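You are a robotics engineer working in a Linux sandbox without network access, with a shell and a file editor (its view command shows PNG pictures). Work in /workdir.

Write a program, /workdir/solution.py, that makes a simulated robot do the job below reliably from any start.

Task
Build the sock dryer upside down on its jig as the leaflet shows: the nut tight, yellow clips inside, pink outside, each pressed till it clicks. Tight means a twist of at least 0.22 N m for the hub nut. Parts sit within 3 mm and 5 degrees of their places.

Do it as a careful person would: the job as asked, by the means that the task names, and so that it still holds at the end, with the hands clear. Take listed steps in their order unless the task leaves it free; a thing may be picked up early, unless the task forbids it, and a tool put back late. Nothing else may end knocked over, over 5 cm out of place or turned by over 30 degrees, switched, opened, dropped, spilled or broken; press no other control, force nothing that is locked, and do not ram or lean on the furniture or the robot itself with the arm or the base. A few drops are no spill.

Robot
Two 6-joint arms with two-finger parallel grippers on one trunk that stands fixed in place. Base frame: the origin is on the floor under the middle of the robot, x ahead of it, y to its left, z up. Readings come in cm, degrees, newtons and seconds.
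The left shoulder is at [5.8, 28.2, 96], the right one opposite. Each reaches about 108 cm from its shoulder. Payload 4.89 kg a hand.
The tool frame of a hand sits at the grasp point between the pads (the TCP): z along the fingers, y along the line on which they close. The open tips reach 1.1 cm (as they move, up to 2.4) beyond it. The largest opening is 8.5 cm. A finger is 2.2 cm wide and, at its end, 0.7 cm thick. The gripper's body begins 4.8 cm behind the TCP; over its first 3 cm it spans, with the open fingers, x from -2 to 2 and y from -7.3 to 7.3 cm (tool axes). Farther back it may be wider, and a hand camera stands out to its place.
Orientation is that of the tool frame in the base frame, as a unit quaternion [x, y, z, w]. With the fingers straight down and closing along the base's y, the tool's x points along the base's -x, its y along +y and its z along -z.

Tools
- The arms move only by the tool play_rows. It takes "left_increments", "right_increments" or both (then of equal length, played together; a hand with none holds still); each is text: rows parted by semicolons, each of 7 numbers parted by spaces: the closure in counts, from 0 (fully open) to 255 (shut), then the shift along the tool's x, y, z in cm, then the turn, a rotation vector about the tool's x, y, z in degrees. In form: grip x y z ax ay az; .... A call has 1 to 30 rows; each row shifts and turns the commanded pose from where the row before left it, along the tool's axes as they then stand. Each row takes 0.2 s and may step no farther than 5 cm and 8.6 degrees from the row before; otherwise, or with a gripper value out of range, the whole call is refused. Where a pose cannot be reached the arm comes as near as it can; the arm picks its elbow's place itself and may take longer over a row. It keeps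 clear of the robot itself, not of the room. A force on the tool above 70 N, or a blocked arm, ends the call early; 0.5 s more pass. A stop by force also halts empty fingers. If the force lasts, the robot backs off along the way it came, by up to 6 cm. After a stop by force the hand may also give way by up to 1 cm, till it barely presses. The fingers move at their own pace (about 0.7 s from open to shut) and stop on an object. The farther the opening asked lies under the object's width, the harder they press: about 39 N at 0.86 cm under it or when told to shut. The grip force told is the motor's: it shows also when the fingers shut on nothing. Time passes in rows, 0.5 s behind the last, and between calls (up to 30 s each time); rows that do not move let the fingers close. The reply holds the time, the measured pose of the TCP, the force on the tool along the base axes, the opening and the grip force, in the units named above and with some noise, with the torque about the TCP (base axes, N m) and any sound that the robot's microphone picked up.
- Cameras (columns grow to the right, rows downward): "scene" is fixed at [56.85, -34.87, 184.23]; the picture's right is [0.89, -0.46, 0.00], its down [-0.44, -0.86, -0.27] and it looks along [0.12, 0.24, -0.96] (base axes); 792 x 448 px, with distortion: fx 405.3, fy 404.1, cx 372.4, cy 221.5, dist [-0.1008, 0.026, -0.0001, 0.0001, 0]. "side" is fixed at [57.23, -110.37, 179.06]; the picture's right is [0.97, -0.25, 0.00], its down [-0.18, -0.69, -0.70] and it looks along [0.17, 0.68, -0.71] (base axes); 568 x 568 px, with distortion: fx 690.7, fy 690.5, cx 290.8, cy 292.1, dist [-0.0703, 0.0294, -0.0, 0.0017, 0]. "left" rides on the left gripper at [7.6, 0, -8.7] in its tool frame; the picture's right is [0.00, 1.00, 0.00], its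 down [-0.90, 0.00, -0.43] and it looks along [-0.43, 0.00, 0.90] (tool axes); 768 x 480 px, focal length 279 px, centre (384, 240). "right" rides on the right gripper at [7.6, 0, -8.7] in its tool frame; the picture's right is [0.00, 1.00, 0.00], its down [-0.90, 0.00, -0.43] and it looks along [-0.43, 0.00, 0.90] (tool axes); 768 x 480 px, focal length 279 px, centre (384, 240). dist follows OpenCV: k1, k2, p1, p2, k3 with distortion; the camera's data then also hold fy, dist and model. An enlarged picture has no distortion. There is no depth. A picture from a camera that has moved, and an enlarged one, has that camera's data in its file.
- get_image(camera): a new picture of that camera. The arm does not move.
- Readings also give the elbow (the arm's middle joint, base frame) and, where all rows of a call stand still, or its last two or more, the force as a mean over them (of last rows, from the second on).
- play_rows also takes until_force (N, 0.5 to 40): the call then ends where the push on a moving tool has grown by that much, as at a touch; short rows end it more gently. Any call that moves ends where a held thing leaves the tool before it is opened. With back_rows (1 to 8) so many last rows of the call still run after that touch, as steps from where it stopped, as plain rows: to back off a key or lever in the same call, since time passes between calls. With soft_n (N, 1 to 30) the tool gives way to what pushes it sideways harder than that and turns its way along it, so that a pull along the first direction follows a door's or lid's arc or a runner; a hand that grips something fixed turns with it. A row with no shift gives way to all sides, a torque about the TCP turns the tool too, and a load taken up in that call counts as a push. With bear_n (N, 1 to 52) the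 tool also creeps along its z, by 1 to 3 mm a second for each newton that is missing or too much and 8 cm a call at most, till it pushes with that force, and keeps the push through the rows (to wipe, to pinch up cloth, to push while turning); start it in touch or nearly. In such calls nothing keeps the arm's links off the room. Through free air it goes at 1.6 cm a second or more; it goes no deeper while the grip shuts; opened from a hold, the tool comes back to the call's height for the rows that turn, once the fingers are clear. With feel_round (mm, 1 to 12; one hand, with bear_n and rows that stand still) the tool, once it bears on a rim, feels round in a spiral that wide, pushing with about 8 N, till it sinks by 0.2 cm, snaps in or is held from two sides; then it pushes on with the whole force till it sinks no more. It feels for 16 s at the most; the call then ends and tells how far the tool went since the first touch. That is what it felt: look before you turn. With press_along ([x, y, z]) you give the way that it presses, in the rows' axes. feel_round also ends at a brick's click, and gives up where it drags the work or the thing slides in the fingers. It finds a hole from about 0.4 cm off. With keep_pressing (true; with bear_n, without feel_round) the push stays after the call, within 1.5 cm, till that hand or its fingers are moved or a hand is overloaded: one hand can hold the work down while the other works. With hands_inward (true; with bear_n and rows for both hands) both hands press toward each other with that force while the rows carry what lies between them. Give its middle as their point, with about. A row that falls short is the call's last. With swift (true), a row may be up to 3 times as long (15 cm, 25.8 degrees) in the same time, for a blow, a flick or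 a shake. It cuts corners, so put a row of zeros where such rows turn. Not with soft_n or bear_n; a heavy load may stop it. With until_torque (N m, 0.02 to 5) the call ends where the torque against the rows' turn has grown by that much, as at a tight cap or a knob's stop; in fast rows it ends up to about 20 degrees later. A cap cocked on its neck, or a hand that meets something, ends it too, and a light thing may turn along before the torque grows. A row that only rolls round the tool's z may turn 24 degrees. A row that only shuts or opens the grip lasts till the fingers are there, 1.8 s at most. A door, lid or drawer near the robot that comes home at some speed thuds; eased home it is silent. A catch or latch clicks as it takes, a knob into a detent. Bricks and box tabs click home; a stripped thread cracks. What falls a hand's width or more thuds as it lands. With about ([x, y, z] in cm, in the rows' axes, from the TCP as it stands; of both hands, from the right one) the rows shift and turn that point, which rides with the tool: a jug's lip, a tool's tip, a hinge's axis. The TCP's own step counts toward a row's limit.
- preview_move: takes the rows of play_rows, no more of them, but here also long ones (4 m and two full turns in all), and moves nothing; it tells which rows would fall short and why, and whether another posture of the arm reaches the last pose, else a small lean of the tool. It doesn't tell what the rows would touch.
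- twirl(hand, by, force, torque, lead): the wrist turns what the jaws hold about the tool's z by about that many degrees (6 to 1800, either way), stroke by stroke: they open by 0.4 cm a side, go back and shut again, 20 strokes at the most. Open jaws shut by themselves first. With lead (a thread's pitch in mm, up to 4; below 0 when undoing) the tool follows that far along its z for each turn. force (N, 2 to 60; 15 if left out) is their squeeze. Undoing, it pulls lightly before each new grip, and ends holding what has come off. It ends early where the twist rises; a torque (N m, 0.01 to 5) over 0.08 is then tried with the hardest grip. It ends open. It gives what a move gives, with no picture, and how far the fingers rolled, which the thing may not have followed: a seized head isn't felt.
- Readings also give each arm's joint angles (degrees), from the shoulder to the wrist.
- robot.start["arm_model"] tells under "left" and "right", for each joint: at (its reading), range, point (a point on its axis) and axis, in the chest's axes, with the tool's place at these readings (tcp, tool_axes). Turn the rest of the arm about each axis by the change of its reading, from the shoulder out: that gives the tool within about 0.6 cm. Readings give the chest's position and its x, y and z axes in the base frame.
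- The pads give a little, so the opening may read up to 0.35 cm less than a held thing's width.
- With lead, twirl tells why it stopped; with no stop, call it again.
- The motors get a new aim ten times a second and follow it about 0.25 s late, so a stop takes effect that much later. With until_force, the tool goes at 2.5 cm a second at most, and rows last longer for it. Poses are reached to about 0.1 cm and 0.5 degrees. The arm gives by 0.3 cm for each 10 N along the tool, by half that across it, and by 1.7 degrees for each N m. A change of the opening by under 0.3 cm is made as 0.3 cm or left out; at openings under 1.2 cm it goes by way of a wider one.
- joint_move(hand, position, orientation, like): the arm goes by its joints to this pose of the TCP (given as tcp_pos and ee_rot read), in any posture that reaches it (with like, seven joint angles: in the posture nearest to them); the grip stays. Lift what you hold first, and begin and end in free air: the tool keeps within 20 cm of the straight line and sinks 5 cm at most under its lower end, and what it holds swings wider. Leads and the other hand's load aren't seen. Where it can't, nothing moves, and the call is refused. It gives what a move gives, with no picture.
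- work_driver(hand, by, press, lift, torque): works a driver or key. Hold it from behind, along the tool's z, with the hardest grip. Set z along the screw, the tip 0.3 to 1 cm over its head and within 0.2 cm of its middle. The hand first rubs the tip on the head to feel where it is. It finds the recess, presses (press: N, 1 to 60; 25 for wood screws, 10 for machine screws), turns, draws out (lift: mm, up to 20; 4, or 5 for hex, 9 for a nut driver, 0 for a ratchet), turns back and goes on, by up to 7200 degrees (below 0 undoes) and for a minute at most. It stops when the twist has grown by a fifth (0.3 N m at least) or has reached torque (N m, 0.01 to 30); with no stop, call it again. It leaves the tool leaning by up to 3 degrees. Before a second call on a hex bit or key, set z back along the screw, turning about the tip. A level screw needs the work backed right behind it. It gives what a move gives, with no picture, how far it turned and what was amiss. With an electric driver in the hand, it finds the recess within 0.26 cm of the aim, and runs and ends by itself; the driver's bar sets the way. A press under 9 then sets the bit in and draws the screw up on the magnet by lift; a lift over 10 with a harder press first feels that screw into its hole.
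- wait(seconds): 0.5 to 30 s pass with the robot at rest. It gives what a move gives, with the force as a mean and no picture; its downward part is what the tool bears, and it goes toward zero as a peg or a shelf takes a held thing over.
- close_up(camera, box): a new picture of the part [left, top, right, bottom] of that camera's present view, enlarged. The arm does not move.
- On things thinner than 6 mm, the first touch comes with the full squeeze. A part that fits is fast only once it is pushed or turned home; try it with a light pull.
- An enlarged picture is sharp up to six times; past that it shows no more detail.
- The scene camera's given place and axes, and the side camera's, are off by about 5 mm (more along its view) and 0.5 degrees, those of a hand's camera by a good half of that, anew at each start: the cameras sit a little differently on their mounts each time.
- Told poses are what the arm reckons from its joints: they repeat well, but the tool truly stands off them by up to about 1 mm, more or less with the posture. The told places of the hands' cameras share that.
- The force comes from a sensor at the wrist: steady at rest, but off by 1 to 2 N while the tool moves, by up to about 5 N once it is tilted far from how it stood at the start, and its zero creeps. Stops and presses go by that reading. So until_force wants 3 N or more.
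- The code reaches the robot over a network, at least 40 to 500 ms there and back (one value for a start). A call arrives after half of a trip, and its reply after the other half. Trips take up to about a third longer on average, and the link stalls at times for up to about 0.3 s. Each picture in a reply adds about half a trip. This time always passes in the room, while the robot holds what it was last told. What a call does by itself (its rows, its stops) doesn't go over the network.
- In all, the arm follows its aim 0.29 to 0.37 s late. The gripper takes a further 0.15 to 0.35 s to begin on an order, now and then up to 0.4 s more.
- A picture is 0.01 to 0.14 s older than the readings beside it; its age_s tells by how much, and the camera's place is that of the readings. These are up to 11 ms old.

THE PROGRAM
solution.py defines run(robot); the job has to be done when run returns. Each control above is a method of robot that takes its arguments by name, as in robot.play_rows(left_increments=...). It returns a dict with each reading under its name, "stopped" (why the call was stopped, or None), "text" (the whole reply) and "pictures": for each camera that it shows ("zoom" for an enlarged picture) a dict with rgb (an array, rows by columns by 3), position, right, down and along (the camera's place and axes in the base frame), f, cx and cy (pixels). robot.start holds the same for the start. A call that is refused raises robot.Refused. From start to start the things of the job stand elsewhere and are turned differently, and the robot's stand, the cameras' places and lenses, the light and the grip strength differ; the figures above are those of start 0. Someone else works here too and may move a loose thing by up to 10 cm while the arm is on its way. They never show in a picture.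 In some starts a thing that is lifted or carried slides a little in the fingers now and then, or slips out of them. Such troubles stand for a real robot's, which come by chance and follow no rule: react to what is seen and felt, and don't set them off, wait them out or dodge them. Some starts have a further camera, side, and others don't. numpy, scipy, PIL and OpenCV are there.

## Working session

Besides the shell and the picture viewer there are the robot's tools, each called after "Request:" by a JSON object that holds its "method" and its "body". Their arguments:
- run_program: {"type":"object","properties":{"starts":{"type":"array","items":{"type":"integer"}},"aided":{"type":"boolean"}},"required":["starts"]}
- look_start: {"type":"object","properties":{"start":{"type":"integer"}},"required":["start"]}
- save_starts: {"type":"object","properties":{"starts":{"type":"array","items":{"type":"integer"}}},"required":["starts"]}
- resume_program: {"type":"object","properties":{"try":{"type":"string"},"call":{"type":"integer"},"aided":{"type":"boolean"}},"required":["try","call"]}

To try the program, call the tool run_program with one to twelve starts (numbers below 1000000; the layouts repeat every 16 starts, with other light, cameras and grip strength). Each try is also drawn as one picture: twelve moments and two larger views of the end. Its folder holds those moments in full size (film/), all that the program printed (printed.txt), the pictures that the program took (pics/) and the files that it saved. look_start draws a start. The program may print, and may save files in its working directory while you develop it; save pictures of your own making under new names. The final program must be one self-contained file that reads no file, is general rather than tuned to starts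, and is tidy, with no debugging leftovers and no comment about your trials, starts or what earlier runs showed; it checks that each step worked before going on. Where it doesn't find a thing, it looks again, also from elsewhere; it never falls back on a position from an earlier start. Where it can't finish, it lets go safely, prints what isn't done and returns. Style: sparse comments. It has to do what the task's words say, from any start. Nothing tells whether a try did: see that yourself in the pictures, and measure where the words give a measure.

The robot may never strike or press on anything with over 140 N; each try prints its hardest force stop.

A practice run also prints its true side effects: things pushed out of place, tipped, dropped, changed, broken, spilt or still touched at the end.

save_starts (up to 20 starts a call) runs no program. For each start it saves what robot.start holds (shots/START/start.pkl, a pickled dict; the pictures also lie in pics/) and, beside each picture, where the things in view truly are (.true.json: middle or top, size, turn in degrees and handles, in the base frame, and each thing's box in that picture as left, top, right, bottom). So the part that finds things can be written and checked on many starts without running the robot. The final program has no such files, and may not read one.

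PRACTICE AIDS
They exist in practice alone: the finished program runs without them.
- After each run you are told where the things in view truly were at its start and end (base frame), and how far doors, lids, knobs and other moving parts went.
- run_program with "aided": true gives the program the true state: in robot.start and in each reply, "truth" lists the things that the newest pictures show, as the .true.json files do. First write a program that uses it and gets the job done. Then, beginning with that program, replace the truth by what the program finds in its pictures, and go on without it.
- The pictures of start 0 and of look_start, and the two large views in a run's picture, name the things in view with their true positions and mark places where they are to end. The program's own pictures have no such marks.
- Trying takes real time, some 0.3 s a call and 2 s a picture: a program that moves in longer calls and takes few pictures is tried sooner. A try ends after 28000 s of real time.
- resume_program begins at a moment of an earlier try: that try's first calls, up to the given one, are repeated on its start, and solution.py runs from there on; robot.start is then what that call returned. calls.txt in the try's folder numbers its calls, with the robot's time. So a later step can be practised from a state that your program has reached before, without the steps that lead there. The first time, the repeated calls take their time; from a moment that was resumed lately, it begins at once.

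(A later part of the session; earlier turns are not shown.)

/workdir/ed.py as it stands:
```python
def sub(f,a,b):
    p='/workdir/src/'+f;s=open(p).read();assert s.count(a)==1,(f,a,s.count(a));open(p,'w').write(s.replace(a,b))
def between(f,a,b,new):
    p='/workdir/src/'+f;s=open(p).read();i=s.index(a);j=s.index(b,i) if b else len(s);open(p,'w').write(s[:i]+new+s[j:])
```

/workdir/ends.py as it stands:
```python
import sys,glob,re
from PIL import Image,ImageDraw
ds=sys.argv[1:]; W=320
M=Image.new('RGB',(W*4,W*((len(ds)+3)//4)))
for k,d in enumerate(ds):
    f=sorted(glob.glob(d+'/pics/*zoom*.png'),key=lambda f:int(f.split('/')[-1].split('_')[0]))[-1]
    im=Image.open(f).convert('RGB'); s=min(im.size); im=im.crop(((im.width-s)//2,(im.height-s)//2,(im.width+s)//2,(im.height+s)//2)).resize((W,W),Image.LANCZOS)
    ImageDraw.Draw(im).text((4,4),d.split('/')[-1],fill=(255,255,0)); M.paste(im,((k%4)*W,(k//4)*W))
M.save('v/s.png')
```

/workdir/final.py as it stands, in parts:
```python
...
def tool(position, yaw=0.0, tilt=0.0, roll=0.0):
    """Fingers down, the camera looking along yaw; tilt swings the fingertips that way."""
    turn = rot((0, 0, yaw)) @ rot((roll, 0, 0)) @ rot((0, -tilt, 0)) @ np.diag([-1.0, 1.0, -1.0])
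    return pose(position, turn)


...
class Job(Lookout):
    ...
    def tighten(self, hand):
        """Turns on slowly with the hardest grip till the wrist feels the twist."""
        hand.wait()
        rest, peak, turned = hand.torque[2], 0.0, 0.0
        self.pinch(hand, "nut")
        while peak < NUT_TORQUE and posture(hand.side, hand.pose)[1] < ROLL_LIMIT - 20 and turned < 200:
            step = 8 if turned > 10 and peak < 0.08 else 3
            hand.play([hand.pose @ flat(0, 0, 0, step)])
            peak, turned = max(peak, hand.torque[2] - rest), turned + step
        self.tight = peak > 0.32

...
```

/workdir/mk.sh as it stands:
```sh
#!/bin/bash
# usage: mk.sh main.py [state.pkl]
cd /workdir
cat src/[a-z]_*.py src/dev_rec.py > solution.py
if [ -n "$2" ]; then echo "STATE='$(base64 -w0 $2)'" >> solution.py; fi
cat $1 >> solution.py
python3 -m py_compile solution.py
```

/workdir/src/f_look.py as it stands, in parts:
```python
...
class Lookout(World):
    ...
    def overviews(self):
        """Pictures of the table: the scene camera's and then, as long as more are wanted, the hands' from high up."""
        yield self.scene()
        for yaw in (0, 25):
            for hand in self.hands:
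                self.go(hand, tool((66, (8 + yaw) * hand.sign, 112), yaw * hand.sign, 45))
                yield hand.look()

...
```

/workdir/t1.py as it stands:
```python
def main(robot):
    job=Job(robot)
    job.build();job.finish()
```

View /workdir/v/s.png

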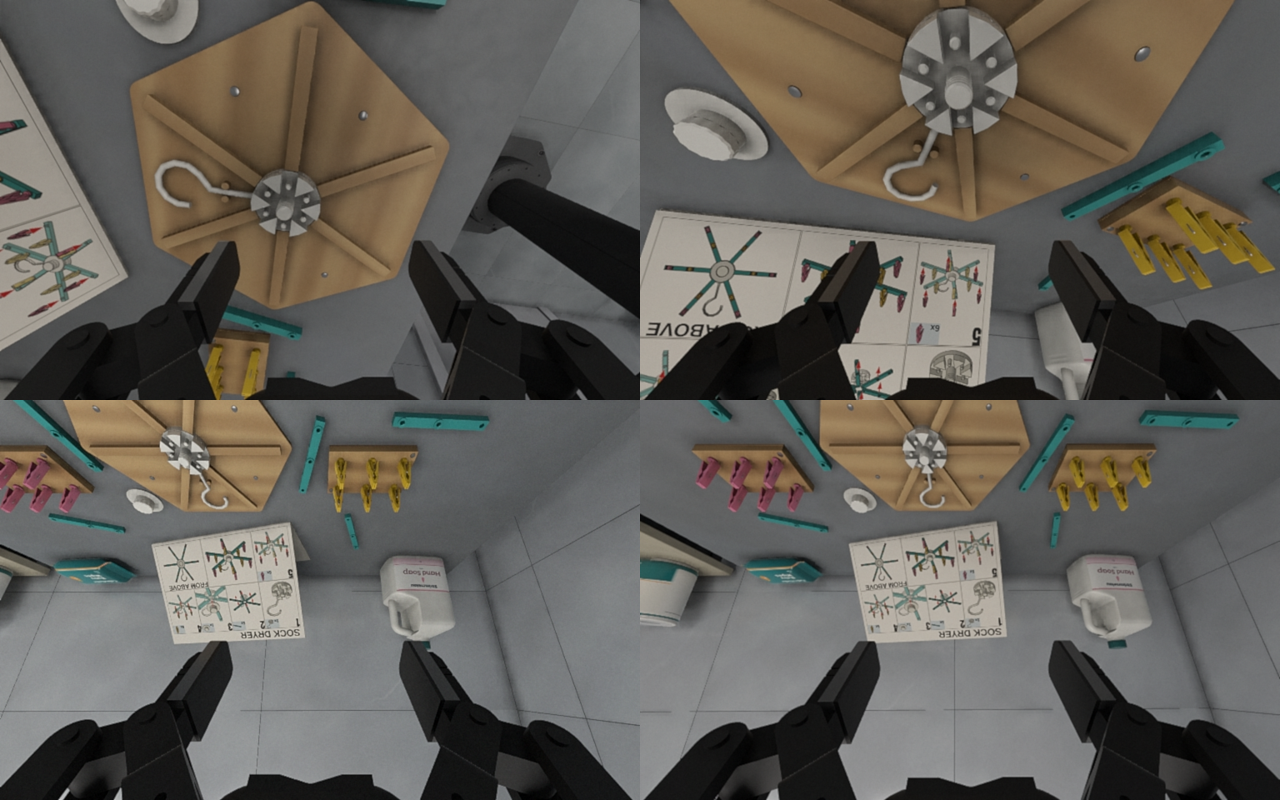

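```bash
cd /workdir; cat > /tmp/e.py <<'EOF'
from ed import *
sub('f_look.py','tool((66, (8 + yaw) * hand.sign, 112), yaw * hand.sign, 45)','tool((64, (8 + yaw) * hand.sign, 112), yaw * hand.sign, 30)')
EOF
PYTHONPATH=. python3 /tmp/e.py; python3 fin.py; cp final.py solution.py
```

```text
lines 2052 once: ['Exception', 'callable', 'map', 'next', 'run', 'str'] longest 128 over 130: 0
```

Request:
{"method": "run_program", "body": {"starts": [64,65,66,67,68,69,70,71,72,73,74,75]}}

```text
start 64: the program ran to its end; ended at 1303 s after 616 calls; force stops 0; side effects: none; picture: runs/049_start64/film.png
truly, at the start (base frame, cm): dryer arm middle [75.4, 22.4, 74.7], turned -89.0 degrees; dryer arm middle [66.2, -28.5, 74.7], turned -68.0 degrees; dryer arm middle [67.7, 7.2, 74.7], turned 31.0 degrees; dryer arm middle [68.7, -53.1, 74.7], turned -155.0 degrees; dryer arm middle [70.3, 21.4, 74.7], turned 101.0 degrees; dryer arm middle [74.7, -36.7, 74.7], turned -98.0 degrees; hub nut middle [108.1, 24.8, 75.2], turned 168.0 degrees; yellow sock clip middle [80.0, 28.0, 78.0], turned -90.0 degrees; yellow sock clip middle [80.0, 22.5, 78.0], turned -90.0 degrees; yellow sock clip middle [80.0, 17.0, 78.0], turned -90.0 degrees; yellow sock clip middle [85.6, 28.0, 78.0], turned -90.0 degrees; yellow sock clip middle [85.6, 22.5, 78.0], turned -90.0 degrees; yellow sock clip middle [85.6, 17.0, 78.0], turned -90.0 degrees; pink sock clip middle [80.0, -35.0, 78.0], turned -90.0 degrees; pink sock clip middle [80.0, -40.5, 78.0], turned -90.0 degrees; pink sock clip middle [80.0, -46.0, 78.0], turned -90.0 degrees
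truly, at the end (base frame, cm): dryer arm middle [85.9, -13.3, 76.3], turned -30.0 degrees; dryer arm middle [78.3, -17.8, 76.3], turned -91.0 degrees; dryer arm middle [70.6, -4.7, 76.3], turned 151.0 degrees; dryer arm middle [70.7, -13.4, 76.3], turned -151.0 degrees; dryer arm middle [85.9, -4.6, 76.3], turned 31.0 degrees; dryer arm middle [78.3, -0.3, 76.3], turned 91.0 degrees; hub nut middle [78.3, -9.0, 78.0], turned 92.0 degrees; yellow sock clip middle [70.4, -4.5, 79.4], turned 151.0 degrees; yellow sock clip middle [78.3, 0.1, 79.4], turned -89.0 degrees; yellow sock clip middle [86.2, -13.5, 79.4], turned 150.0 degrees; yellow sock clip middle [70.4, -13.5, 79.4], turned 29.0 degrees; yellow sock clip middle [78.3, -18.1, 79.4], turned 89.0 degrees; yellow sock clip middle [86.2, -4.4, 79.4], turned -149.0 degrees; pink sock clip middle [91.0, -1.6, 79.4], turned -150.0 degrees; pink sock clip middle [78.2, -23.7, 79.4], turned 90.0 degrees; pink sock clip middle [65.5, -16.3, 79.4], turned 29.0 degrees
Trouble: the arm slipped out.
Trouble: the yellow clip slipped out.
The dryer is built.

start 65: the program ran to its end; ended at 1026 s after 529 calls; force stops 0; side effects: none; picture: runs/049_start65/film.png
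truly, at the start (base frame, cm): dryer arm middle [70.6, 19.6, 74.7], turned 38.0 degrees; dryer arm middle [73.7, -22.8, 74.7], turned -44.0 degrees; dryer arm middle [101.2, 44.1, 74.7], turned 94.0 degrees; dryer arm middle [100.8, -11.3, 74.7], turned -111.0 degrees; dryer arm middle [101.9, 33.9, 74.7], turned -180.0 degrees; dryer arm middle [89.0, -43.5, 74.7], turned 171.0 degrees; hub nut middle [99.0, 22.1, 75.2], turned 127.0 degrees; yellow sock clip middle [85.0, 38.0, 78.0], turned -90.0 degrees; yellow sock clip middle [85.0, 32.5, 78.0], turned -90.0 degrees; yellow sock clip middle [85.0, 27.0, 78.0], turned -90.0 degrees; yellow sock clip middle [90.6, 38.0, 78.0], turned -90.0 degrees; yellow sock clip middle [90.6, 32.5, 78.0], turned -90.0 degrees; yellow sock clip middle [90.6, 27.0, 78.0], turned -90.0 degrees; pink sock clip middle [85.0, -25.0, 78.0], turned -90.0 degrees; pink sock clip middle [85.0, -30.5, 78.0], turned -90.0 degrees; pink sock clip middle [85.0, -36.0, 78.0], turned -90.0 degrees
truly, at the end (base frame, cm): dryer arm middle [75.6, -3.3, 76.3], turned -151.0 degrees; dryer arm middle [83.2, -7.8, 76.3], turned -90.0 degrees; dryer arm middle [90.9, 5.4, 76.3], turned 29.0 degrees; dryer arm middle [75.7, 5.5, 76.3], turned 149.0 degrees; dryer arm middle [90.8, -3.5, 76.3], turned -31.0 degrees; dryer arm middle [83.4, 9.8, 76.3], turned 89.0 degrees; hub nut middle [83.3, 1.1, 78.0], turned -92.0 degrees; yellow sock clip middle [75.4, 5.7, 79.4], turned -31.0 degrees; yellow sock clip middle [83.4, 10.1, 79.4], turned -91.0 degrees; yellow sock clip middle [91.1, -3.7, 79.4], turned 149.0 degrees; yellow sock clip middle [75.3, -3.5, 79.4], turned 29.0 degrees; yellow sock clip middle [83.2, -8.1, 79.4], turned 90.0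 degrees; yellow sock clip middle [91.2, 5.5, 79.4], turned 29.0 degrees; pink sock clip middle [95.9, -6.5, 79.4], turned 149.0 degrees; pink sock clip middle [83.2, -13.7, 79.4], turned 90.0 degrees; pink sock clip middle [70.6, 8.5, 79.4], turned -30.0 degrees
The dryer is built.

start 66: the program ran to its end; ended at 1128 s after 491 calls; force stops 0; side effects: none; picture: runs/049_start66/film.png
truly, at the start (base frame, cm): dryer arm middle [65.5, 10.4, 74.7], turned -27.0 degrees; dryer arm middle [63.8, -36.7, 74.7], turned -61.0 degrees; dryer arm middle [65.2, 3.1, 74.7], turned -3.0 degrees; dryer arm middle [67.0, -57.1, 74.7], turned -65.0 degrees; dryer arm middle [76.0, 30.4, 74.7], turned -90.0 degrees; dryer arm middle [84.3, -58.8, 74.7], turned -177.0 degrees; hub nut middle [96.3, -30.9, 75.2], turned -97.0 degrees; yellow sock clip middle [80.0, 23.0, 78.0], turned -90.0 degrees; yellow sock clip middle [80.0, 17.5, 78.0], turned -90.0 degrees; yellow sock clip middle [80.0, 12.0, 78.0], turned -90.0 degrees; yellow sock clip middle [85.6, 23.0, 78.0], turned -90.0 degrees; yellow sock clip middle [85.6, 17.5, 78.0], turned -90.0 degrees; yellow sock clip middle [85.6, 12.0, 78.0], turned -90.0 degrees; pink sock clip middle [80.0, -40.0, 78.0], turned -90.0 degrees; pink sock clip middle [80.0, -45.5, 78.0], turned -90.0 degrees; pink sock clip middle [80.0, -51.0, 78.0], turned -90.0 degrees
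truly, at the end (base frame, cm): dryer arm middle [70.7, -18.4, 76.3], turned -149.0 degrees; dryer arm middle [70.7, -9.6, 76.3], turned 150.0 degrees; dryer arm middle [78.3, -5.2, 76.3], turned 90.0 degrees; dryer arm middle [78.4, -22.8, 76.3], turned -90.0 degrees; dryer arm middle [85.9, -9.6, 76.3], turned 30.0 degrees; dryer arm middle [85.9, -18.4, 76.3], turned -30.0 degrees; hub nut middle [78.3, -13.9, 78.0], turned 41.0 degrees; yellow sock clip middle [70.5, -9.4, 79.4], turned 149.0 degrees; yellow sock clip middle [86.2, -18.5, 79.4], turned 151.0 degrees; yellow sock clip middle [86.2, -9.4, 79.4], turned -149.0 degrees; yellow sock clip middle [70.5, -18.6, 79.4], turned 32.0 degrees; yellow sock clip middle [78.4, -23.1, 79.4], turned 90.0 degrees; yellow sock clip middle [78.3, -4.9, 79.4], turned -90.0 degrees; pink sock clip middle [91.1, -21.3, 79.4], turned 151.0 degrees; pink sock clip middle [78.4, -28.7, 79.4], turned 90.0 degrees; pink sock clip middle [65.7, -21.5, 79.4], turned 30.0 degrees
The dryer is built.

start 67: the program ran to its end; ended at 1256 s after 556 calls; force stops 0; side effects: none; picture: runs/049_start67/film.png
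truly, at the start (base frame, cm): dryer arm middle [72.7, 20.7, 74.7], turned -128.0 degrees; dryer arm middle [105.7, -39.1, 74.7], turned -27.0 degrees; dryer arm middle [64.1, 0.4, 74.7], turned -92.0 degrees; dryer arm middle [73.7, -44.2, 74.7], turned 160.0 degrees; dryer arm middle [102.4, 28.5, 74.7], turned 80.0 degrees; dryer arm middle [72.6, -28.1, 74.7], turned 107.0 degrees; hub nut middle [101.1, 13.7, 75.2], turned 108.0 degrees; yellow sock clip middle [85.0, 33.0, 78.0], turned -90.0 degrees; yellow sock clip middle [85.0, 27.5, 78.0], turned -90.0 degrees; yellow sock clip middle [85.0, 22.0, 78.0], turned -90.0 degrees; yellow sock clip middle [90.6, 33.0, 78.0], turned -90.0 degrees; yellow sock clip middle [90.6, 27.5, 78.0], turned -90.0 degrees; yellow sock clip middle [90.6, 22.0, 78.0], turned -90.0 degrees; pink sock clip middle [85.0, -30.0, 78.0], turned -90.0 degrees; pink sock clip middle [85.0, -35.5, 78.0], turned -90.0 degrees; pink sock clip middle [85.0, -41.0, 78.0], turned -90.0 degrees
truly, at the end (base frame, cm): dryer arm middle [90.9, 0.4, 76.3], turned 30.0 degrees; dryer arm middle [83.4, 4.8, 76.3], turned 89.0 degrees; dryer arm middle [75.6, -8.3, 76.3], turned -150.0 degrees; dryer arm middle [83.2, -12.7, 76.3], turned -90.0 degrees; dryer arm middle [90.9, -8.3, 76.3], turned -29.0 degrees; dryer arm middle [75.7, 0.5, 76.3], turned 150.0 degrees; hub nut middle [83.3, -3.9, 78.0], turned -139.0 degrees; yellow sock clip middle [75.4, 0.6, 79.4], turned -30.0 degrees; yellow sock clip middle [83.4, 5.1, 79.4], turned -91.0 degrees; yellow sock clip middle [91.2, -8.5, 79.4], turned 151.0 degrees; yellow sock clip middle [75.4, -8.5, 79.4], turned 32.0 degrees; yellow sock clip middle [83.2, -13.1, 79.4], turned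 91.0 degrees; yellow sock clip middle [91.2, 0.6, 79.4], turned -151.0 degrees; pink sock clip middle [96.1, -11.2, 79.4], turned 150.0 degrees; pink sock clip middle [83.2, -18.7, 79.4], turned 89.0 degrees; pink sock clip middle [70.5, 3.4, 79.4], turned -30.0 degrees
The dryer is built.

start 68: the program ran to its end; ended at 1265 s after 531 calls; force stops 0; side effects: none; picture: runs/049_start68/film.png
truly, at the start (base frame, cm): dryer arm middle [70.2, 23.4, 74.7], turned 69.0 degrees; dryer arm middle [64.2, -24.6, 74.7], turned -71.0 degrees; dryer arm middle [93.5, 43.3, 74.7], turned -8.0 degrees; dryer arm middle [83.5, -17.9, 74.7], turned -159.0 degrees; dryer arm middle [73.3, 39.7, 74.7], turned 74.0 degrees; dryer arm middle [68.5, -42.5, 74.7], turned 95.0 degrees; hub nut middle [106.8, 34.5, 75.2], turned -164.0 degrees; yellow sock clip middle [80.0, 38.0, 78.0], turned -90.0 degrees; yellow sock clip middle [80.0, 32.5, 78.0], turned -90.0 degrees; yellow sock clip middle [80.0, 27.0, 78.0], turned -90.0 degrees; yellow sock clip middle [85.6, 38.0, 78.0], turned -90.0 degrees; yellow sock clip middle [85.6, 32.5, 78.0], turned -90.0 degrees; yellow sock clip middle [85.6, 27.0, 78.0], turned -90.0 degrees; pink sock clip middle [80.0, -25.0, 78.0], turned -90.0 degrees; pink sock clip middle [80.0, -30.5, 78.0], turned -90.0 degrees; pink sock clip middle [80.0, -36.0, 78.0], turned -90.0 degrees
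truly, at the end (base frame, cm): dryer arm middle [70.6, -3.3, 76.3], turned -150.0 degrees; dryer arm middle [78.2, -7.8, 76.3], turned -90.0 degrees; dryer arm middle [85.9, 5.5, 76.3], turned 31.0 degrees; dryer arm middle [85.8, -3.4, 76.3], turned -30.0 degrees; dryer arm middle [70.7, 5.4, 76.3], turned 150.0 degrees; dryer arm middle [78.3, 9.8, 76.3], turned 91.0 degrees; hub nut middle [78.3, 1.0, 78.0], turned 129.0 degrees; yellow sock clip middle [70.4, 5.6, 79.4], turned 149.0 degrees; yellow sock clip middle [78.3, 10.1, 79.4], turned -90.0 degrees; yellow sock clip middle [86.1, -3.6, 79.4], turned 149.0 degrees; yellow sock clip middle [70.3, -3.5, 79.4], turned 31.0 degrees; yellow sock clip middle [78.2, -8.1, 79.4], turned 90.0 degrees; yellow sock clip middle [86.1, 5.6, 79.4], turned -149.0 degrees; pink sock clip middle [91.0, -6.4, 79.4], turned 150.0 degrees; pink sock clip middle [78.2, -13.7, 79.4], turned 89.0 degrees; pink sock clip middle [65.6, 8.4, 79.4], turned -31.0 degrees
Trouble: the arm slipped out.
The dryer is built.

start 69: the program ran to its end; ended at 1277 s after 590 calls; force stops 0; side effects: none; picture: runs/049_start69/film.png
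truly, at the start (base frame, cm): dryer arm middle [71.7, 7.8, 74.7], turned 54.0 degrees; dryer arm middle [111.1, -32.4, 74.7], turned -1.0 degrees; dryer arm middle [77.2, 23.6, 74.7], turned -59.0 degrees; dryer arm middle [68.6, -27.3, 74.7], turned -95.0 degrees; dryer arm middle [74.8, 38.4, 74.7], turned -49.0 degrees; dryer arm middle [74.9, -53.0, 74.7], turned 175.0 degrees; hub nut middle [96.7, 10.2, 75.2], turned -98.0 degrees; yellow sock clip middle [85.0, 28.0, 78.0], turned -90.0 degrees; yellow sock clip middle [85.0, 22.5, 78.0], turned -90.0 degrees; yellow sock clip middle [85.0, 17.0, 78.0], turned -90.0 degrees; yellow sock clip middle [90.6, 28.0, 78.0], turned -90.0 degrees; yellow sock clip middle [90.6, 22.5, 78.0], turned -90.0 degrees; yellow sock clip middle [90.6, 17.0, 78.0], turned -90.0 degrees; pink sock clip middle [85.0, -35.0, 78.0], turned -90.0 degrees; pink sock clip middle [85.0, -40.5, 78.0], turned -90.0 degrees; pink sock clip middle [85.0, -46.0, 78.0], turned -90.0 degrees
truly, at the end (base frame, cm): dryer arm middle [83.3, -0.3, 76.3], turned 90.0 degrees; dryer arm middle [83.4, -17.8, 76.3], turned -90.0 degrees; dryer arm middle [91.0, -13.3, 76.3], turned -29.0 degrees; dryer arm middle [75.7, -4.6, 76.3], turned 150.0 degrees; dryer arm middle [90.8, -4.6, 76.3], turned 31.0 degrees; dryer arm middle [75.7, -13.5, 76.3], turned -149.0 degrees; hub nut middle [83.3, -9.0, 78.0], turned 165.0 degrees; yellow sock clip middle [75.4, -13.7, 79.4], turned 31.0 degrees; yellow sock clip middle [83.4, -18.1, 79.4], turned 91.0 degrees; yellow sock clip middle [91.3, -13.5, 79.4], turned 152.0 degrees; yellow sock clip middle [75.4, -4.5, 79.4], turned 150.0 degrees; yellow sock clip middle [83.3, 0.0, 79.4], turned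 -90.0 degrees; yellow sock clip middle [91.1, -4.4, 79.4], turned 30.0 degrees; pink sock clip middle [95.9, -1.5, 79.4], turned -149.0 degrees; pink sock clip middle [83.4, -23.7, 79.4], turned 89.0 degrees; pink sock clip middle [70.6, -16.5, 79.4], turned 30.0 degrees
Trouble: the pink clip slipped out.
Trouble: the pink clip slipped out.
The dryer is built.

start 70: the program ran to its end; ended at 1110 s after 521 calls; force stops 0; side effects: none; picture: runs/049_start70/film.png
truly, at the start (base frame, cm): dryer arm middle [101.5, 32.4, 74.7], turned 69.0 degrees; dryer arm middle [64.3, -32.5, 74.7], turned -109.0 degrees; dryer arm middle [64.7, 33.1, 74.7], turned 66.0 degrees; dryer arm middle [73.3, -25.7, 74.7], turned 80.0 degrees; dryer arm middle [72.2, 31.3, 74.7], turned 80.0 degrees; dryer arm middle [60.2, -1.6, 74.7], turned 95.0 degrees; hub nut middle [95.0, 17.7, 75.2], turned -129.0 degrees; yellow sock clip middle [80.0, 38.0, 78.0], turned -90.0 degrees; yellow sock clip middle [80.0, 32.5, 78.0], turned -90.0 degrees; yellow sock clip middle [80.0, 27.0, 78.0], turned -90.0 degrees; yellow sock clip middle [85.6, 38.0, 78.0], turned -90.0 degrees; yellow sock clip middle [85.6, 32.5, 78.0], turned -90.0 degrees; yellow sock clip middle [85.6, 27.0, 78.0], turned -90.0 degrees; pink sock clip middle [80.0, -25.0, 78.0], turned -90.0 degrees; pink sock clip middle [80.0, -30.5, 78.0], turned -90.0 degrees; pink sock clip middle [80.0, -36.0, 78.0], turned -90.0 degrees
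truly, at the end (base frame, cm): dryer arm middle [85.9, 5.5, 76.3], turned 31.0 degrees; dryer arm middle [78.2, -7.8, 76.3], turned -90.0 degrees; dryer arm middle [78.3, 9.8, 76.3], turned 90.0 degrees; dryer arm middle [85.9, -3.3, 76.3], turned -29.0 degrees; dryer arm middle [70.7, -3.5, 76.3], turned -149.0 degrees; dryer arm middle [70.7, 5.3, 76.3], turned 150.0 degrees; hub nut middle [78.3, 1.0, 78.0], turned 126.0 degrees; yellow sock clip middle [70.4, 5.5, 79.4], turned -30.0 degrees; yellow sock clip middle [78.3, 10.1, 79.4], turned -90.0 degrees; yellow sock clip middle [86.2, -3.5, 79.4], turned 150.0 degrees; yellow sock clip middle [70.4, -3.6, 79.4], turned 31.0 degrees; yellow sock clip middle [78.2, -8.2, 79.4], turned 89.0 degrees; yellow sock clip middle [86.2, 5.6, 79.4], turned -149.0 degrees; pink sock clip middle [91.0, -6.2, 79.4], turned 151.0 degrees; pink sock clip middle [78.3, 15.7, 79.4], turned -91.0 degrees; pink sock clip middle [65.6, 8.3, 79.4], turned -30.0 degrees
Trouble: the hub nut slipped out.
The dryer is built.

start 71: the program ran to its end; ended at 1366 s after 613 calls; force stops 0; side effects: none; picture: runs/049_start71/film.png
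truly, at the start (base frame, cm): dryer arm middle [66.4, 31.0, 74.7], turned 76.0 degrees; dryer arm middle [73.5, -27.3, 74.7], turned 80.0 degrees; dryer arm middle [59.9, 33.2, 74.7], turned -90.0 degrees; dryer arm middle [92.1, -24.2, 74.7], turned -100.0 degrees; dryer arm middle [66.2, 17.1, 74.7], turned -150.0 degrees; dryer arm middle [65.7, -28.0, 74.7], turned -69.0 degrees; hub nut middle [82.0, 47.2, 75.2], turned -93.0 degrees; yellow sock clip middle [80.0, 38.0, 78.0], turned -90.0 degrees; yellow sock clip middle [80.0, 32.5, 78.0], turned -90.0 degrees; yellow sock clip middle [80.0, 27.0, 78.0], turned -90.0 degrees; yellow sock clip middle [85.6, 38.0, 78.0], turned -90.0 degrees; yellow sock clip middle [85.6, 32.5, 78.0], turned -90.0 degrees; yellow sock clip middle [85.6, 27.0, 78.0], turned -90.0 degrees; pink sock clip middle [80.0, -25.0, 78.0], turned -90.0 degrees; pink sock clip middle [80.0, -30.5, 78.0], turned -90.0 degrees; pink sock clip middle [80.0, -36.0, 78.0], turned -90.0 degrees
truly, at the end (base frame, cm): dryer arm middle [85.8, -3.5, 76.3], turned -31.0 degrees; dryer arm middle [78.2, -7.8, 76.3], turned -91.0 degrees; dryer arm middle [78.4, 9.8, 76.3], turned 90.0 degrees; dryer arm middle [70.7, 5.4, 76.3], turned 150.0 degrees; dryer arm middle [85.9, 5.4, 76.3], turned 30.0 degrees; dryer arm middle [70.6, -3.3, 76.3], turned -150.0 degrees; hub nut middle [78.3, 1.0, 78.0], turned -70.0 degrees; yellow sock clip middle [70.4, 5.5, 79.4], turned -29.0 degrees; yellow sock clip middle [78.4, 10.1, 79.4], turned -90.0 degrees; yellow sock clip middle [86.1, -3.7, 79.4], turned 149.0 degrees; yellow sock clip middle [70.3, -3.5, 79.4], turned 30.0 degrees; yellow sock clip middle [78.2, -8.1, 79.4], turned 88.0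 degrees; yellow sock clip middle [86.2, 5.5, 79.4], turned -149.0 degrees; pink sock clip middle [90.9, -6.5, 79.4], turned 150.0 degrees; pink sock clip middle [78.3, 15.7, 79.4], turned 90.0 degrees; pink sock clip middle [65.6, 8.3, 79.4], turned -29.0 degrees
The dryer is built.

start 72: the program ran to its end; ended at 1099 s after 487 calls; force stops 0; side effects: none; picture: runs/049_start72/film.png
truly, at the start (base frame, cm): dryer arm middle [67.0, 26.6, 74.7], turned 100.0 degrees; dryer arm middle [71.3, -32.8, 74.7], turned -95.0 degrees; dryer arm middle [70.4, 13.6, 74.7], turned -155.0 degrees; dryer arm middle [65.9, -18.9, 74.7], turned 103.0 degrees; dryer arm middle [76.1, 37.9, 74.7], turned 110.0 degrees; dryer arm middle [100.0, -27.0, 74.7], turned -114.0 degrees; hub nut middle [109.2, 22.5, 75.2], turned 23.0 degrees; yellow sock clip middle [85.0, 33.0, 78.0], turned -90.0 degrees; yellow sock clip middle [85.0, 27.5, 78.0], turned -90.0 degrees; yellow sock clip middle [85.0, 22.0, 78.0], turned -90.0 degrees; yellow sock clip middle [90.6, 33.0, 78.0], turned -90.0 degrees; yellow sock clip middle [90.6, 27.5, 78.0], turned -90.0 degrees; yellow sock clip middle [90.6, 22.0, 78.0], turned -90.0 degrees; pink sock clip middle [85.0, -30.0, 78.0], turned -90.0 degrees; pink sock clip middle [85.0, -35.5, 78.0], turned -90.0 degrees; pink sock clip middle [85.0, -41.0, 78.0], turned -90.0 degrees
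truly, at the end (base frame, cm): dryer arm middle [83.3, 4.8, 76.3], turned 90.0 degrees; dryer arm middle [83.2, -12.8, 76.3], turned -91.0 degrees; dryer arm middle [90.9, 0.4, 76.3], turned 31.0 degrees; dryer arm middle [75.8, -8.3, 76.3], turned -150.0 degrees; dryer arm middle [90.9, -8.4, 76.3], turned -30.0 degrees; dryer arm middle [75.7, 0.4, 76.3], turned 150.0 degrees; hub nut middle [83.3, -4.0, 78.0], turned -106.0 degrees; yellow sock clip middle [75.4, 0.6, 79.4], turned 150.0 degrees; yellow sock clip middle [83.2, -13.1, 79.4], turned 88.0 degrees; yellow sock clip middle [91.2, 0.6, 79.4], turned -149.0 degrees; yellow sock clip middle [75.5, -8.5, 79.4], turned 30.0 degrees; yellow sock clip middle [83.3, 5.2, 79.4], turned -90.0 degrees; yellow sock clip middle [91.2, -8.5, 79.4], turned -30.0 degrees; pink sock clip middle [96.0, 3.5, 79.4], turned -149.0 degrees; pink sock clip middle [83.1, -18.7, 79.4], turned 89.0 degrees; pink sock clip middle [70.6, 3.4, 79.4], turned -30.0 degrees
The dryer is built.

start 73: the program ran to its end; ended at 1158 s after 546 calls; force stops 0; side effects: none; picture: runs/049_start73/film.png
truly, at the start (base frame, cm): dryer arm middle [85.7, 6.6, 74.7], turned 165.0 degrees; dryer arm middle [72.0, -44.8, 74.7], turned 13.0 degrees; dryer arm middle [107.2, 17.1, 74.7], turned 17.0 degrees; dryer arm middle [80.4, -33.2, 74.7], turned 5.0 degrees; dryer arm middle [79.1, 26.8, 74.7], turned -92.0 degrees; dryer arm middle [103.1, -49.1, 74.7], turned 69.0 degrees; hub nut middle [95.8, -30.0, 75.2], turned -97.0 degrees; yellow sock clip middle [85.0, 23.0, 78.0], turned -90.0 degrees; yellow sock clip middle [85.0, 17.5, 78.0], turned -90.0 degrees; yellow sock clip middle [85.0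, 12.0, 78.0], turned -90.0 degrees; yellow sock clip middle [90.6, 23.0, 78.0], turned -90.0 degrees; yellow sock clip middle [90.6, 17.5, 78.0], turned -90.0 degrees; yellow sock clip middle [90.6, 12.0, 78.0], turned -90.0 degrees; pink sock clip middle [85.0, -40.0, 78.0], turned -90.0 degrees; pink sock clip middle [85.0, -45.5, 78.0], turned -90.0 degrees; pink sock clip middle [85.0, -51.0, 78.0], turned -90.0 degrees
truly, at the end (base frame, cm): dryer arm middle [75.6, -9.5, 76.3], turned 149.0 degrees; dryer arm middle [83.1, -22.8, 76.3], turned -90.0 degrees; dryer arm middle [90.7, -18.5, 76.3], turned -31.0 degrees; dryer arm middle [75.6, -18.3, 76.3], turned -151.0 degrees; dryer arm middle [83.3, -5.2, 76.3], turned 89.0 degrees; dryer arm middle [90.8, -9.6, 76.3], turned 30.0 degrees; hub nut middle [83.2, -14.0, 78.0], turned -38.0 degrees; yellow sock clip middle [75.4, -9.3, 79.4], turned 149.0 degrees; yellow sock clip middle [91.0, -9.4, 79.4], turned -149.0 degrees; yellow sock clip middle [91.0, -18.7, 79.4], turned 150.0 degrees; yellow sock clip middle [75.3, -18.5, 79.4], turned -150.0 degrees; yellow sock clip middle [83.3, -4.9, 79.4], turned 89.0 degrees; yellow sock clip middle [83.1, -23.1, 79.4], turned 91.0 degrees; pink sock clip middle [95.9, -6.6, 79.4], turned -150.0 degrees; pink sock clip middle [83.1, -28.7, 79.4], turned 90.0 degrees; pink sock clip middle [70.4, -21.2, 79.4], turned 30.0 degrees
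The dryer is built.

start 74: the program ran to its end; ended at 1159 s after 523 calls; force stops 0; side effects: none; picture: runs/049_start74/film.png
truly, at the start (base frame, cm): dryer arm middle [66.9, 12.9, 74.7], turned 83.0 degrees; dryer arm middle [71.9, -39.5, 74.7], turned 96.0 degrees; dryer arm middle [71.0, 20.7, 74.7], turned 88.0 degrees; dryer arm middle [70.6, -24.8, 74.7], turned -18.0 degrees; dryer arm middle [99.6, 11.3, 74.7], turned 3.0 degrees; dryer arm middle [102.6, -53.9, 74.7], turned 0.0 degrees; hub nut middle [78.3, 22.0, 75.2], turned -88.0 degrees; yellow sock clip middle [85.0, 28.0, 78.0], turned -90.0 degrees; yellow sock clip middle [85.0, 22.5, 78.0], turned -90.0 degrees; yellow sock clip middle [85.0, 17.0, 78.0], turned -90.0 degrees; yellow sock clip middle [90.6, 28.0, 78.0], turned -90.0 degrees; yellow sock clip middle [90.6, 22.5, 78.0], turned -90.0 degrees; yellow sock clip middle [90.6, 17.0, 78.0], turned -90.0 degrees; pink sock clip middle [85.0, -35.0, 78.0], turned -90.0 degrees; pink sock clip middle [85.0, -40.5, 78.0], turned -90.0 degrees; pink sock clip middle [85.0, -46.0, 78.0], turned -90.0 degrees
truly, at the end (base frame, cm): dryer arm middle [83.3, -0.2, 76.3], turned 90.0 degrees; dryer arm middle [83.1, -17.8, 76.3], turned -91.0 degrees; dryer arm middle [90.9, -13.4, 76.3], turned -31.0 degrees; dryer arm middle [75.7, -4.5, 76.3], turned 150.0 degrees; dryer arm middle [90.9, -4.7, 76.3], turned 29.0 degrees; dryer arm middle [75.6, -13.3, 76.3], turned -151.0 degrees; hub nut middle [83.3, -9.0, 78.0], turned 1.0 degrees; yellow sock clip middle [75.4, -4.4, 79.4], turned 151.0 degrees; yellow sock clip middle [83.3, 0.1, 79.4], turned -90.0 degrees; yellow sock clip middle [91.2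, -4.5, 79.4], turned -150.0 degrees; yellow sock clip middle [75.3, -13.4, 79.4], turned 31.0 degrees; yellow sock clip middle [83.1, -18.1, 79.4], turned 90.0 degrees; yellow sock clip middle [91.1, -13.6, 79.4], turned -31.0 degrees; pink sock clip middle [96.0, -16.4, 79.4], turned 149.0 degrees; pink sock clip middle [83.2, 5.7, 79.4], turned -90.0 degrees; pink sock clip middle [70.6, -1.6, 79.4], turned -30.0 degrees
The dryer is built.

start 75: the program ran to its end; ended at 1132 s after 546 calls; force stops 0; side effects: none; picture: runs/049_start75/film.png
truly, at the start (base frame, cm): dryer arm middle [63.8, 25.7, 74.7], turned -108.0 degrees; dryer arm middle [74.3, -25.2, 74.7], turned 9.0 degrees; dryer arm middle [72.5, 12.5, 74.7], turned -155.0 degrees; dryer arm middle [66.8, -35.7, 74.7], turned -175.0 degrees; dryer arm middle [60.3, 3.5, 74.7], turned 89.0 degrees; dryer arm middle [69.6, -50.6, 74.7], turned -26.0 degrees; hub nut middle [72.5, 27.3, 75.2], turned 171.0 degrees; yellow sock clip middle [80.0, 33.0, 78.0], turned -90.0 degrees; yellow sock clip middle [80.0, 27.5, 78.0], turned -90.0 degrees; yellow sock clip middle [80.0, 22.0, 78.0], turned -90.0 degrees; yellow sock clip middle [85.6, 33.0, 78.0], turned -90.0 degrees; yellow sock clip middle [85.6, 27.5, 78.0], turned -90.0 degrees; yellow sock clip middle [85.6, 22.0, 78.0], turned -90.0 degrees; pink sock clip middle [80.0, -30.0, 78.0], turned -90.0 degrees; pink sock clip middle [80.0, -35.5, 78.0], turned -90.0 degrees; pink sock clip middle [80.0, -41.0, 78.0], turned -90.0 degrees
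truly, at the end (base frame, cm): dryer arm middle [85.8, 0.4, 76.3], turned 30.0 degrees; dryer arm middle [70.6, 0.4, 76.3], turned 149.0 degrees; dryer arm middle [85.9, -8.3, 76.3], turned -29.0 degrees; dryer arm middle [70.6, -8.4, 76.3], turned -150.0 degrees; dryer arm middle [78.2, 4.8, 76.3], turned 90.0 degrees; dryer arm middle [78.2, -12.8, 76.3], turned -90.0 degrees; hub nut middle [78.2, -4.0, 78.0], turned -106.0 degrees; yellow sock clip middle [70.3, 0.6, 79.4], turned 149.0 degrees; yellow sock clip middle [78.2, -13.1, 79.4], turned 90.0 degrees; yellow sock clip middle [86.1, 0.6, 79.4], turned -149.0 degrees; yellow sock clip middle [70.3, -8.5, 79.4], turned 29.0 degrees; yellow sock clip middle [78.2, 5.1, 79.4], turned -91.0 degrees; yellow sock clip middle [86.2, -8.4, 79.4], turned 151.0 degrees; pink sock clip middle [90.9, 3.4, 79.4], turned -149.0 degrees; pink sock clip middle [78.2, -18.7, 79.4], turned 90.0 degrees; pink sock clip middle [65.5, -11.3, 79.4], turned 30.0 degrees
The dryer is built.
```

```bash
cd /workdir; python3 ends.py runs/049_start*; ls runs/049_start64 runs/049_start64/film | head -40; head -3 runs/049_start64/calls.txt; grep -il "snap" runs/049_start64/*.txt
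```

```text
runs/049_start64:
calls.txt
film
film.png
pics
printed.txt
solution.py

runs/049_start64/film:
00_0s.png
01_44s.png
02_70s.png
03_133s.png
04_191s.png
05_253s.png
06_421s.png
07_645s.png
08_804s.png
09_994s.png
10_1164s.png
11_1303s.png
1 2.0 s play_rows
2 4.6 s play_rows
3 4.7 s get_image
```

View /workdir/v/s.png

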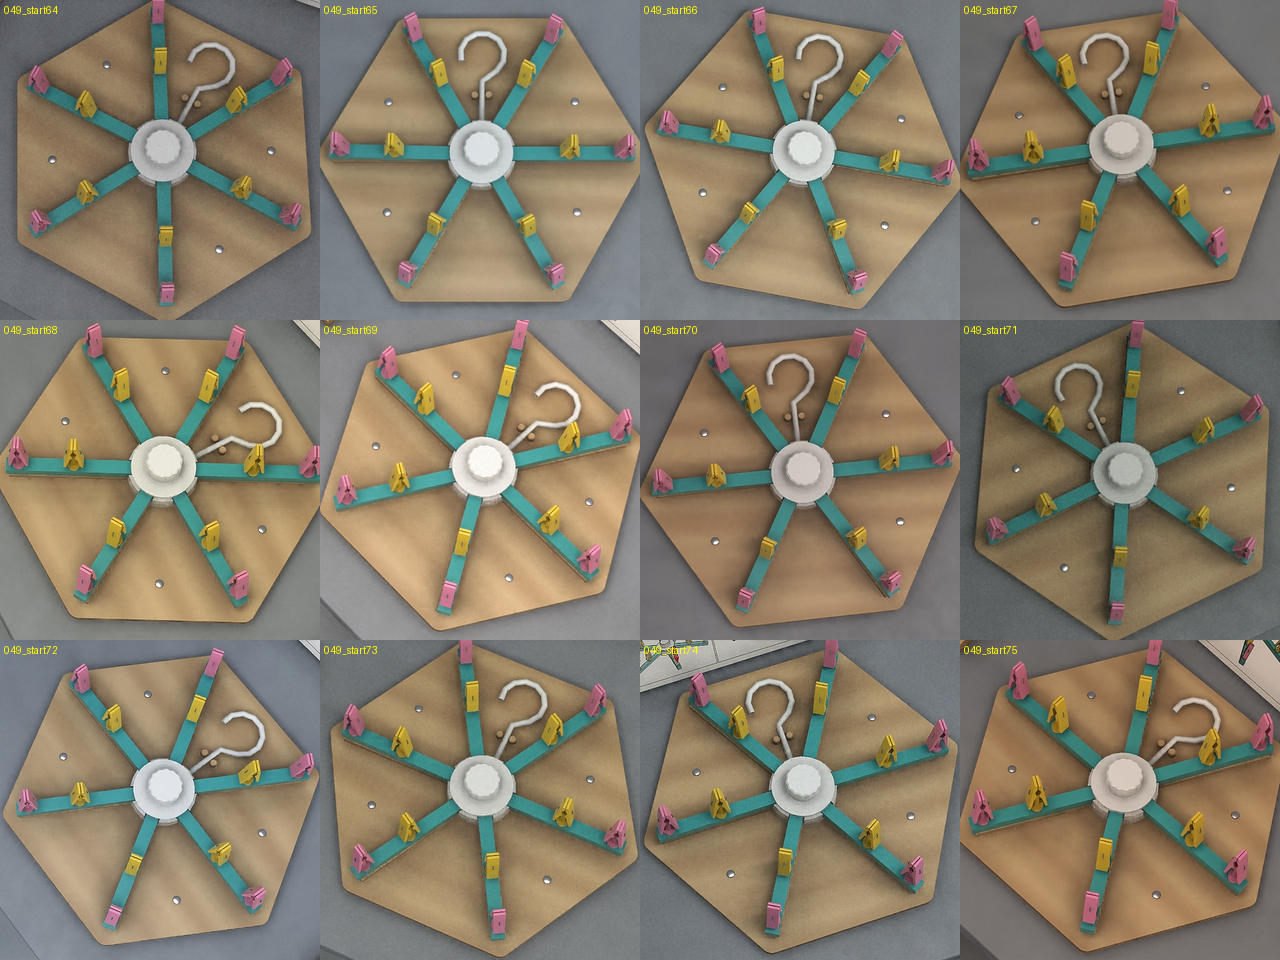

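```bash
cd /workdir; cat runs/0*/log.txt | grep -o "heard: [^']*" | sed 's/[0-9.]\+/N/g' | sort | uniq -c | sort -rn | head; for d in runs/047_start*; do echo "$(basename $d): $(grep -B9 '^tight' $d/log.txt | grep 'play_' | sed 's/.*M \[[^,]*, [^,]*, \([^]]*\)\].*/\1/' | tr '\n' ' ')"; done; grep -B22 '^tight' runs/047_start41/log.txt | cut -c1-260 | sed 's/  */ /g' | grep -v "^ \[" | head -14
```

```text
   1061 heard: snap
      9 heard: thud
047_start36: 0.01 0.01 0.01 -0.01 0.47 
047_start37: 0.02 0.02 0.0 0.06 0.41 
047_start38: 0.02 0.01 0.01 0.01 0.51 
047_start39: 0.01 0.0 -0.01 0.01 0.35 0.55 
047_start40: -0.03 0.0 -0.02 -0.04 0.45 
047_start41: 0.0 0.0 -0.01 -0.02 0.29 0.75 
047_start42: 0.03 0.04 0.02 0.01 0.3 0.48 
047_start59: -0.01 -0.01 -0.02 -0.06 0.61 
047_start60: 0.0 0.01 0.0 0.05 0.53 
047_start61: -0.01 -0.01 0.0 0.0 0.22 0.35 0.56 
047_start62: 0.0 0.01 0.04 0.03 0.04 0.03 0.56 
047_start63: 0.01 0.02 0.01 -0.04 0.23 0.36 0.56 
 #199 play_ r t 419.9 [83.35, -14.02, 83.96] F [0.6, 0.4, 0.2] M [-0.06, 0.07, -0.01] w 5.21 0.0 
checkpoint 199
 #200 play_ r t 425.6 [83.34, -14.03, 83.12] F [0.7, 0.1, 0.6] M [-0.01, 0.11, 0.01] w 5.21 0.1 
 #201 close_up right
nut [-0.001 -0.015 0.003 -0.086 0.047 0. ] 0.906 [-0.001 -0.015 0.645] 
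 #202 play_ r t 426.7 [83.31, -14.11, 83.28] F [0.8, 0.2, 0.3] M [-0.03, 0.12, 0.0] w 5.21 0.1 
 #203 play_ r t 428.6 [83.25, -14.08, 80.27] F [0.2, 0.5, 1.1] M [-0.08, 0.03, 0.0] w 5.21 0.1 {'until_force': 5} 
 #204 twirl r t 473.8 [83.38, -14.02, 80.07] F [1.0, 0.2, 1.0] M [-0.02, 0.14, 0.0] w 5.24 0.0 {'by': 720, 'lead': 2.0, 'force': 15, 'torque': 0.08} ['fingers rolled: 720.0', 'strokes: 5']
 #205 play_ r t 474.9 [83.38, -14.02, 80.07] F [0.6, 0.1, 1.1] M [-0.01, 0.08, 0.0] w 5.24 0.1 
 #206 play_ r t 476.4 [83.39, -14.02, 83.57] F [0.1, -0.3, 1.0] M [0.04, 0.01, -0.01] w 5.24 0.1 
checkpoint 206
 #207 play_ r t 482.1 [83.27, -14.11, 83.13] F [0.1, -0.2, 0.8] M [0.03, 0.03, 0.0] w 5.24 0.1 
 #208 close_up right
nut [ 0.048 0.025 -0.006 -0.157 0.099 -0. ] 0.897 [0.048 0.025 0.238] 
```

```bash
cd /workdir; cp final.py final_049.py; cat > /tmp/e.py <<'EOF'
from ed import *
sub('g_job.py','step = 8 if turned > 10 and peak < 0.08 else 3','step = 4 if turned > 5 and peak < 0.08 else 2')
EOF
PYTHONPATH=. python3 /tmp/e.py; ./mk.sh t1.py
```

```text
(no output)
```

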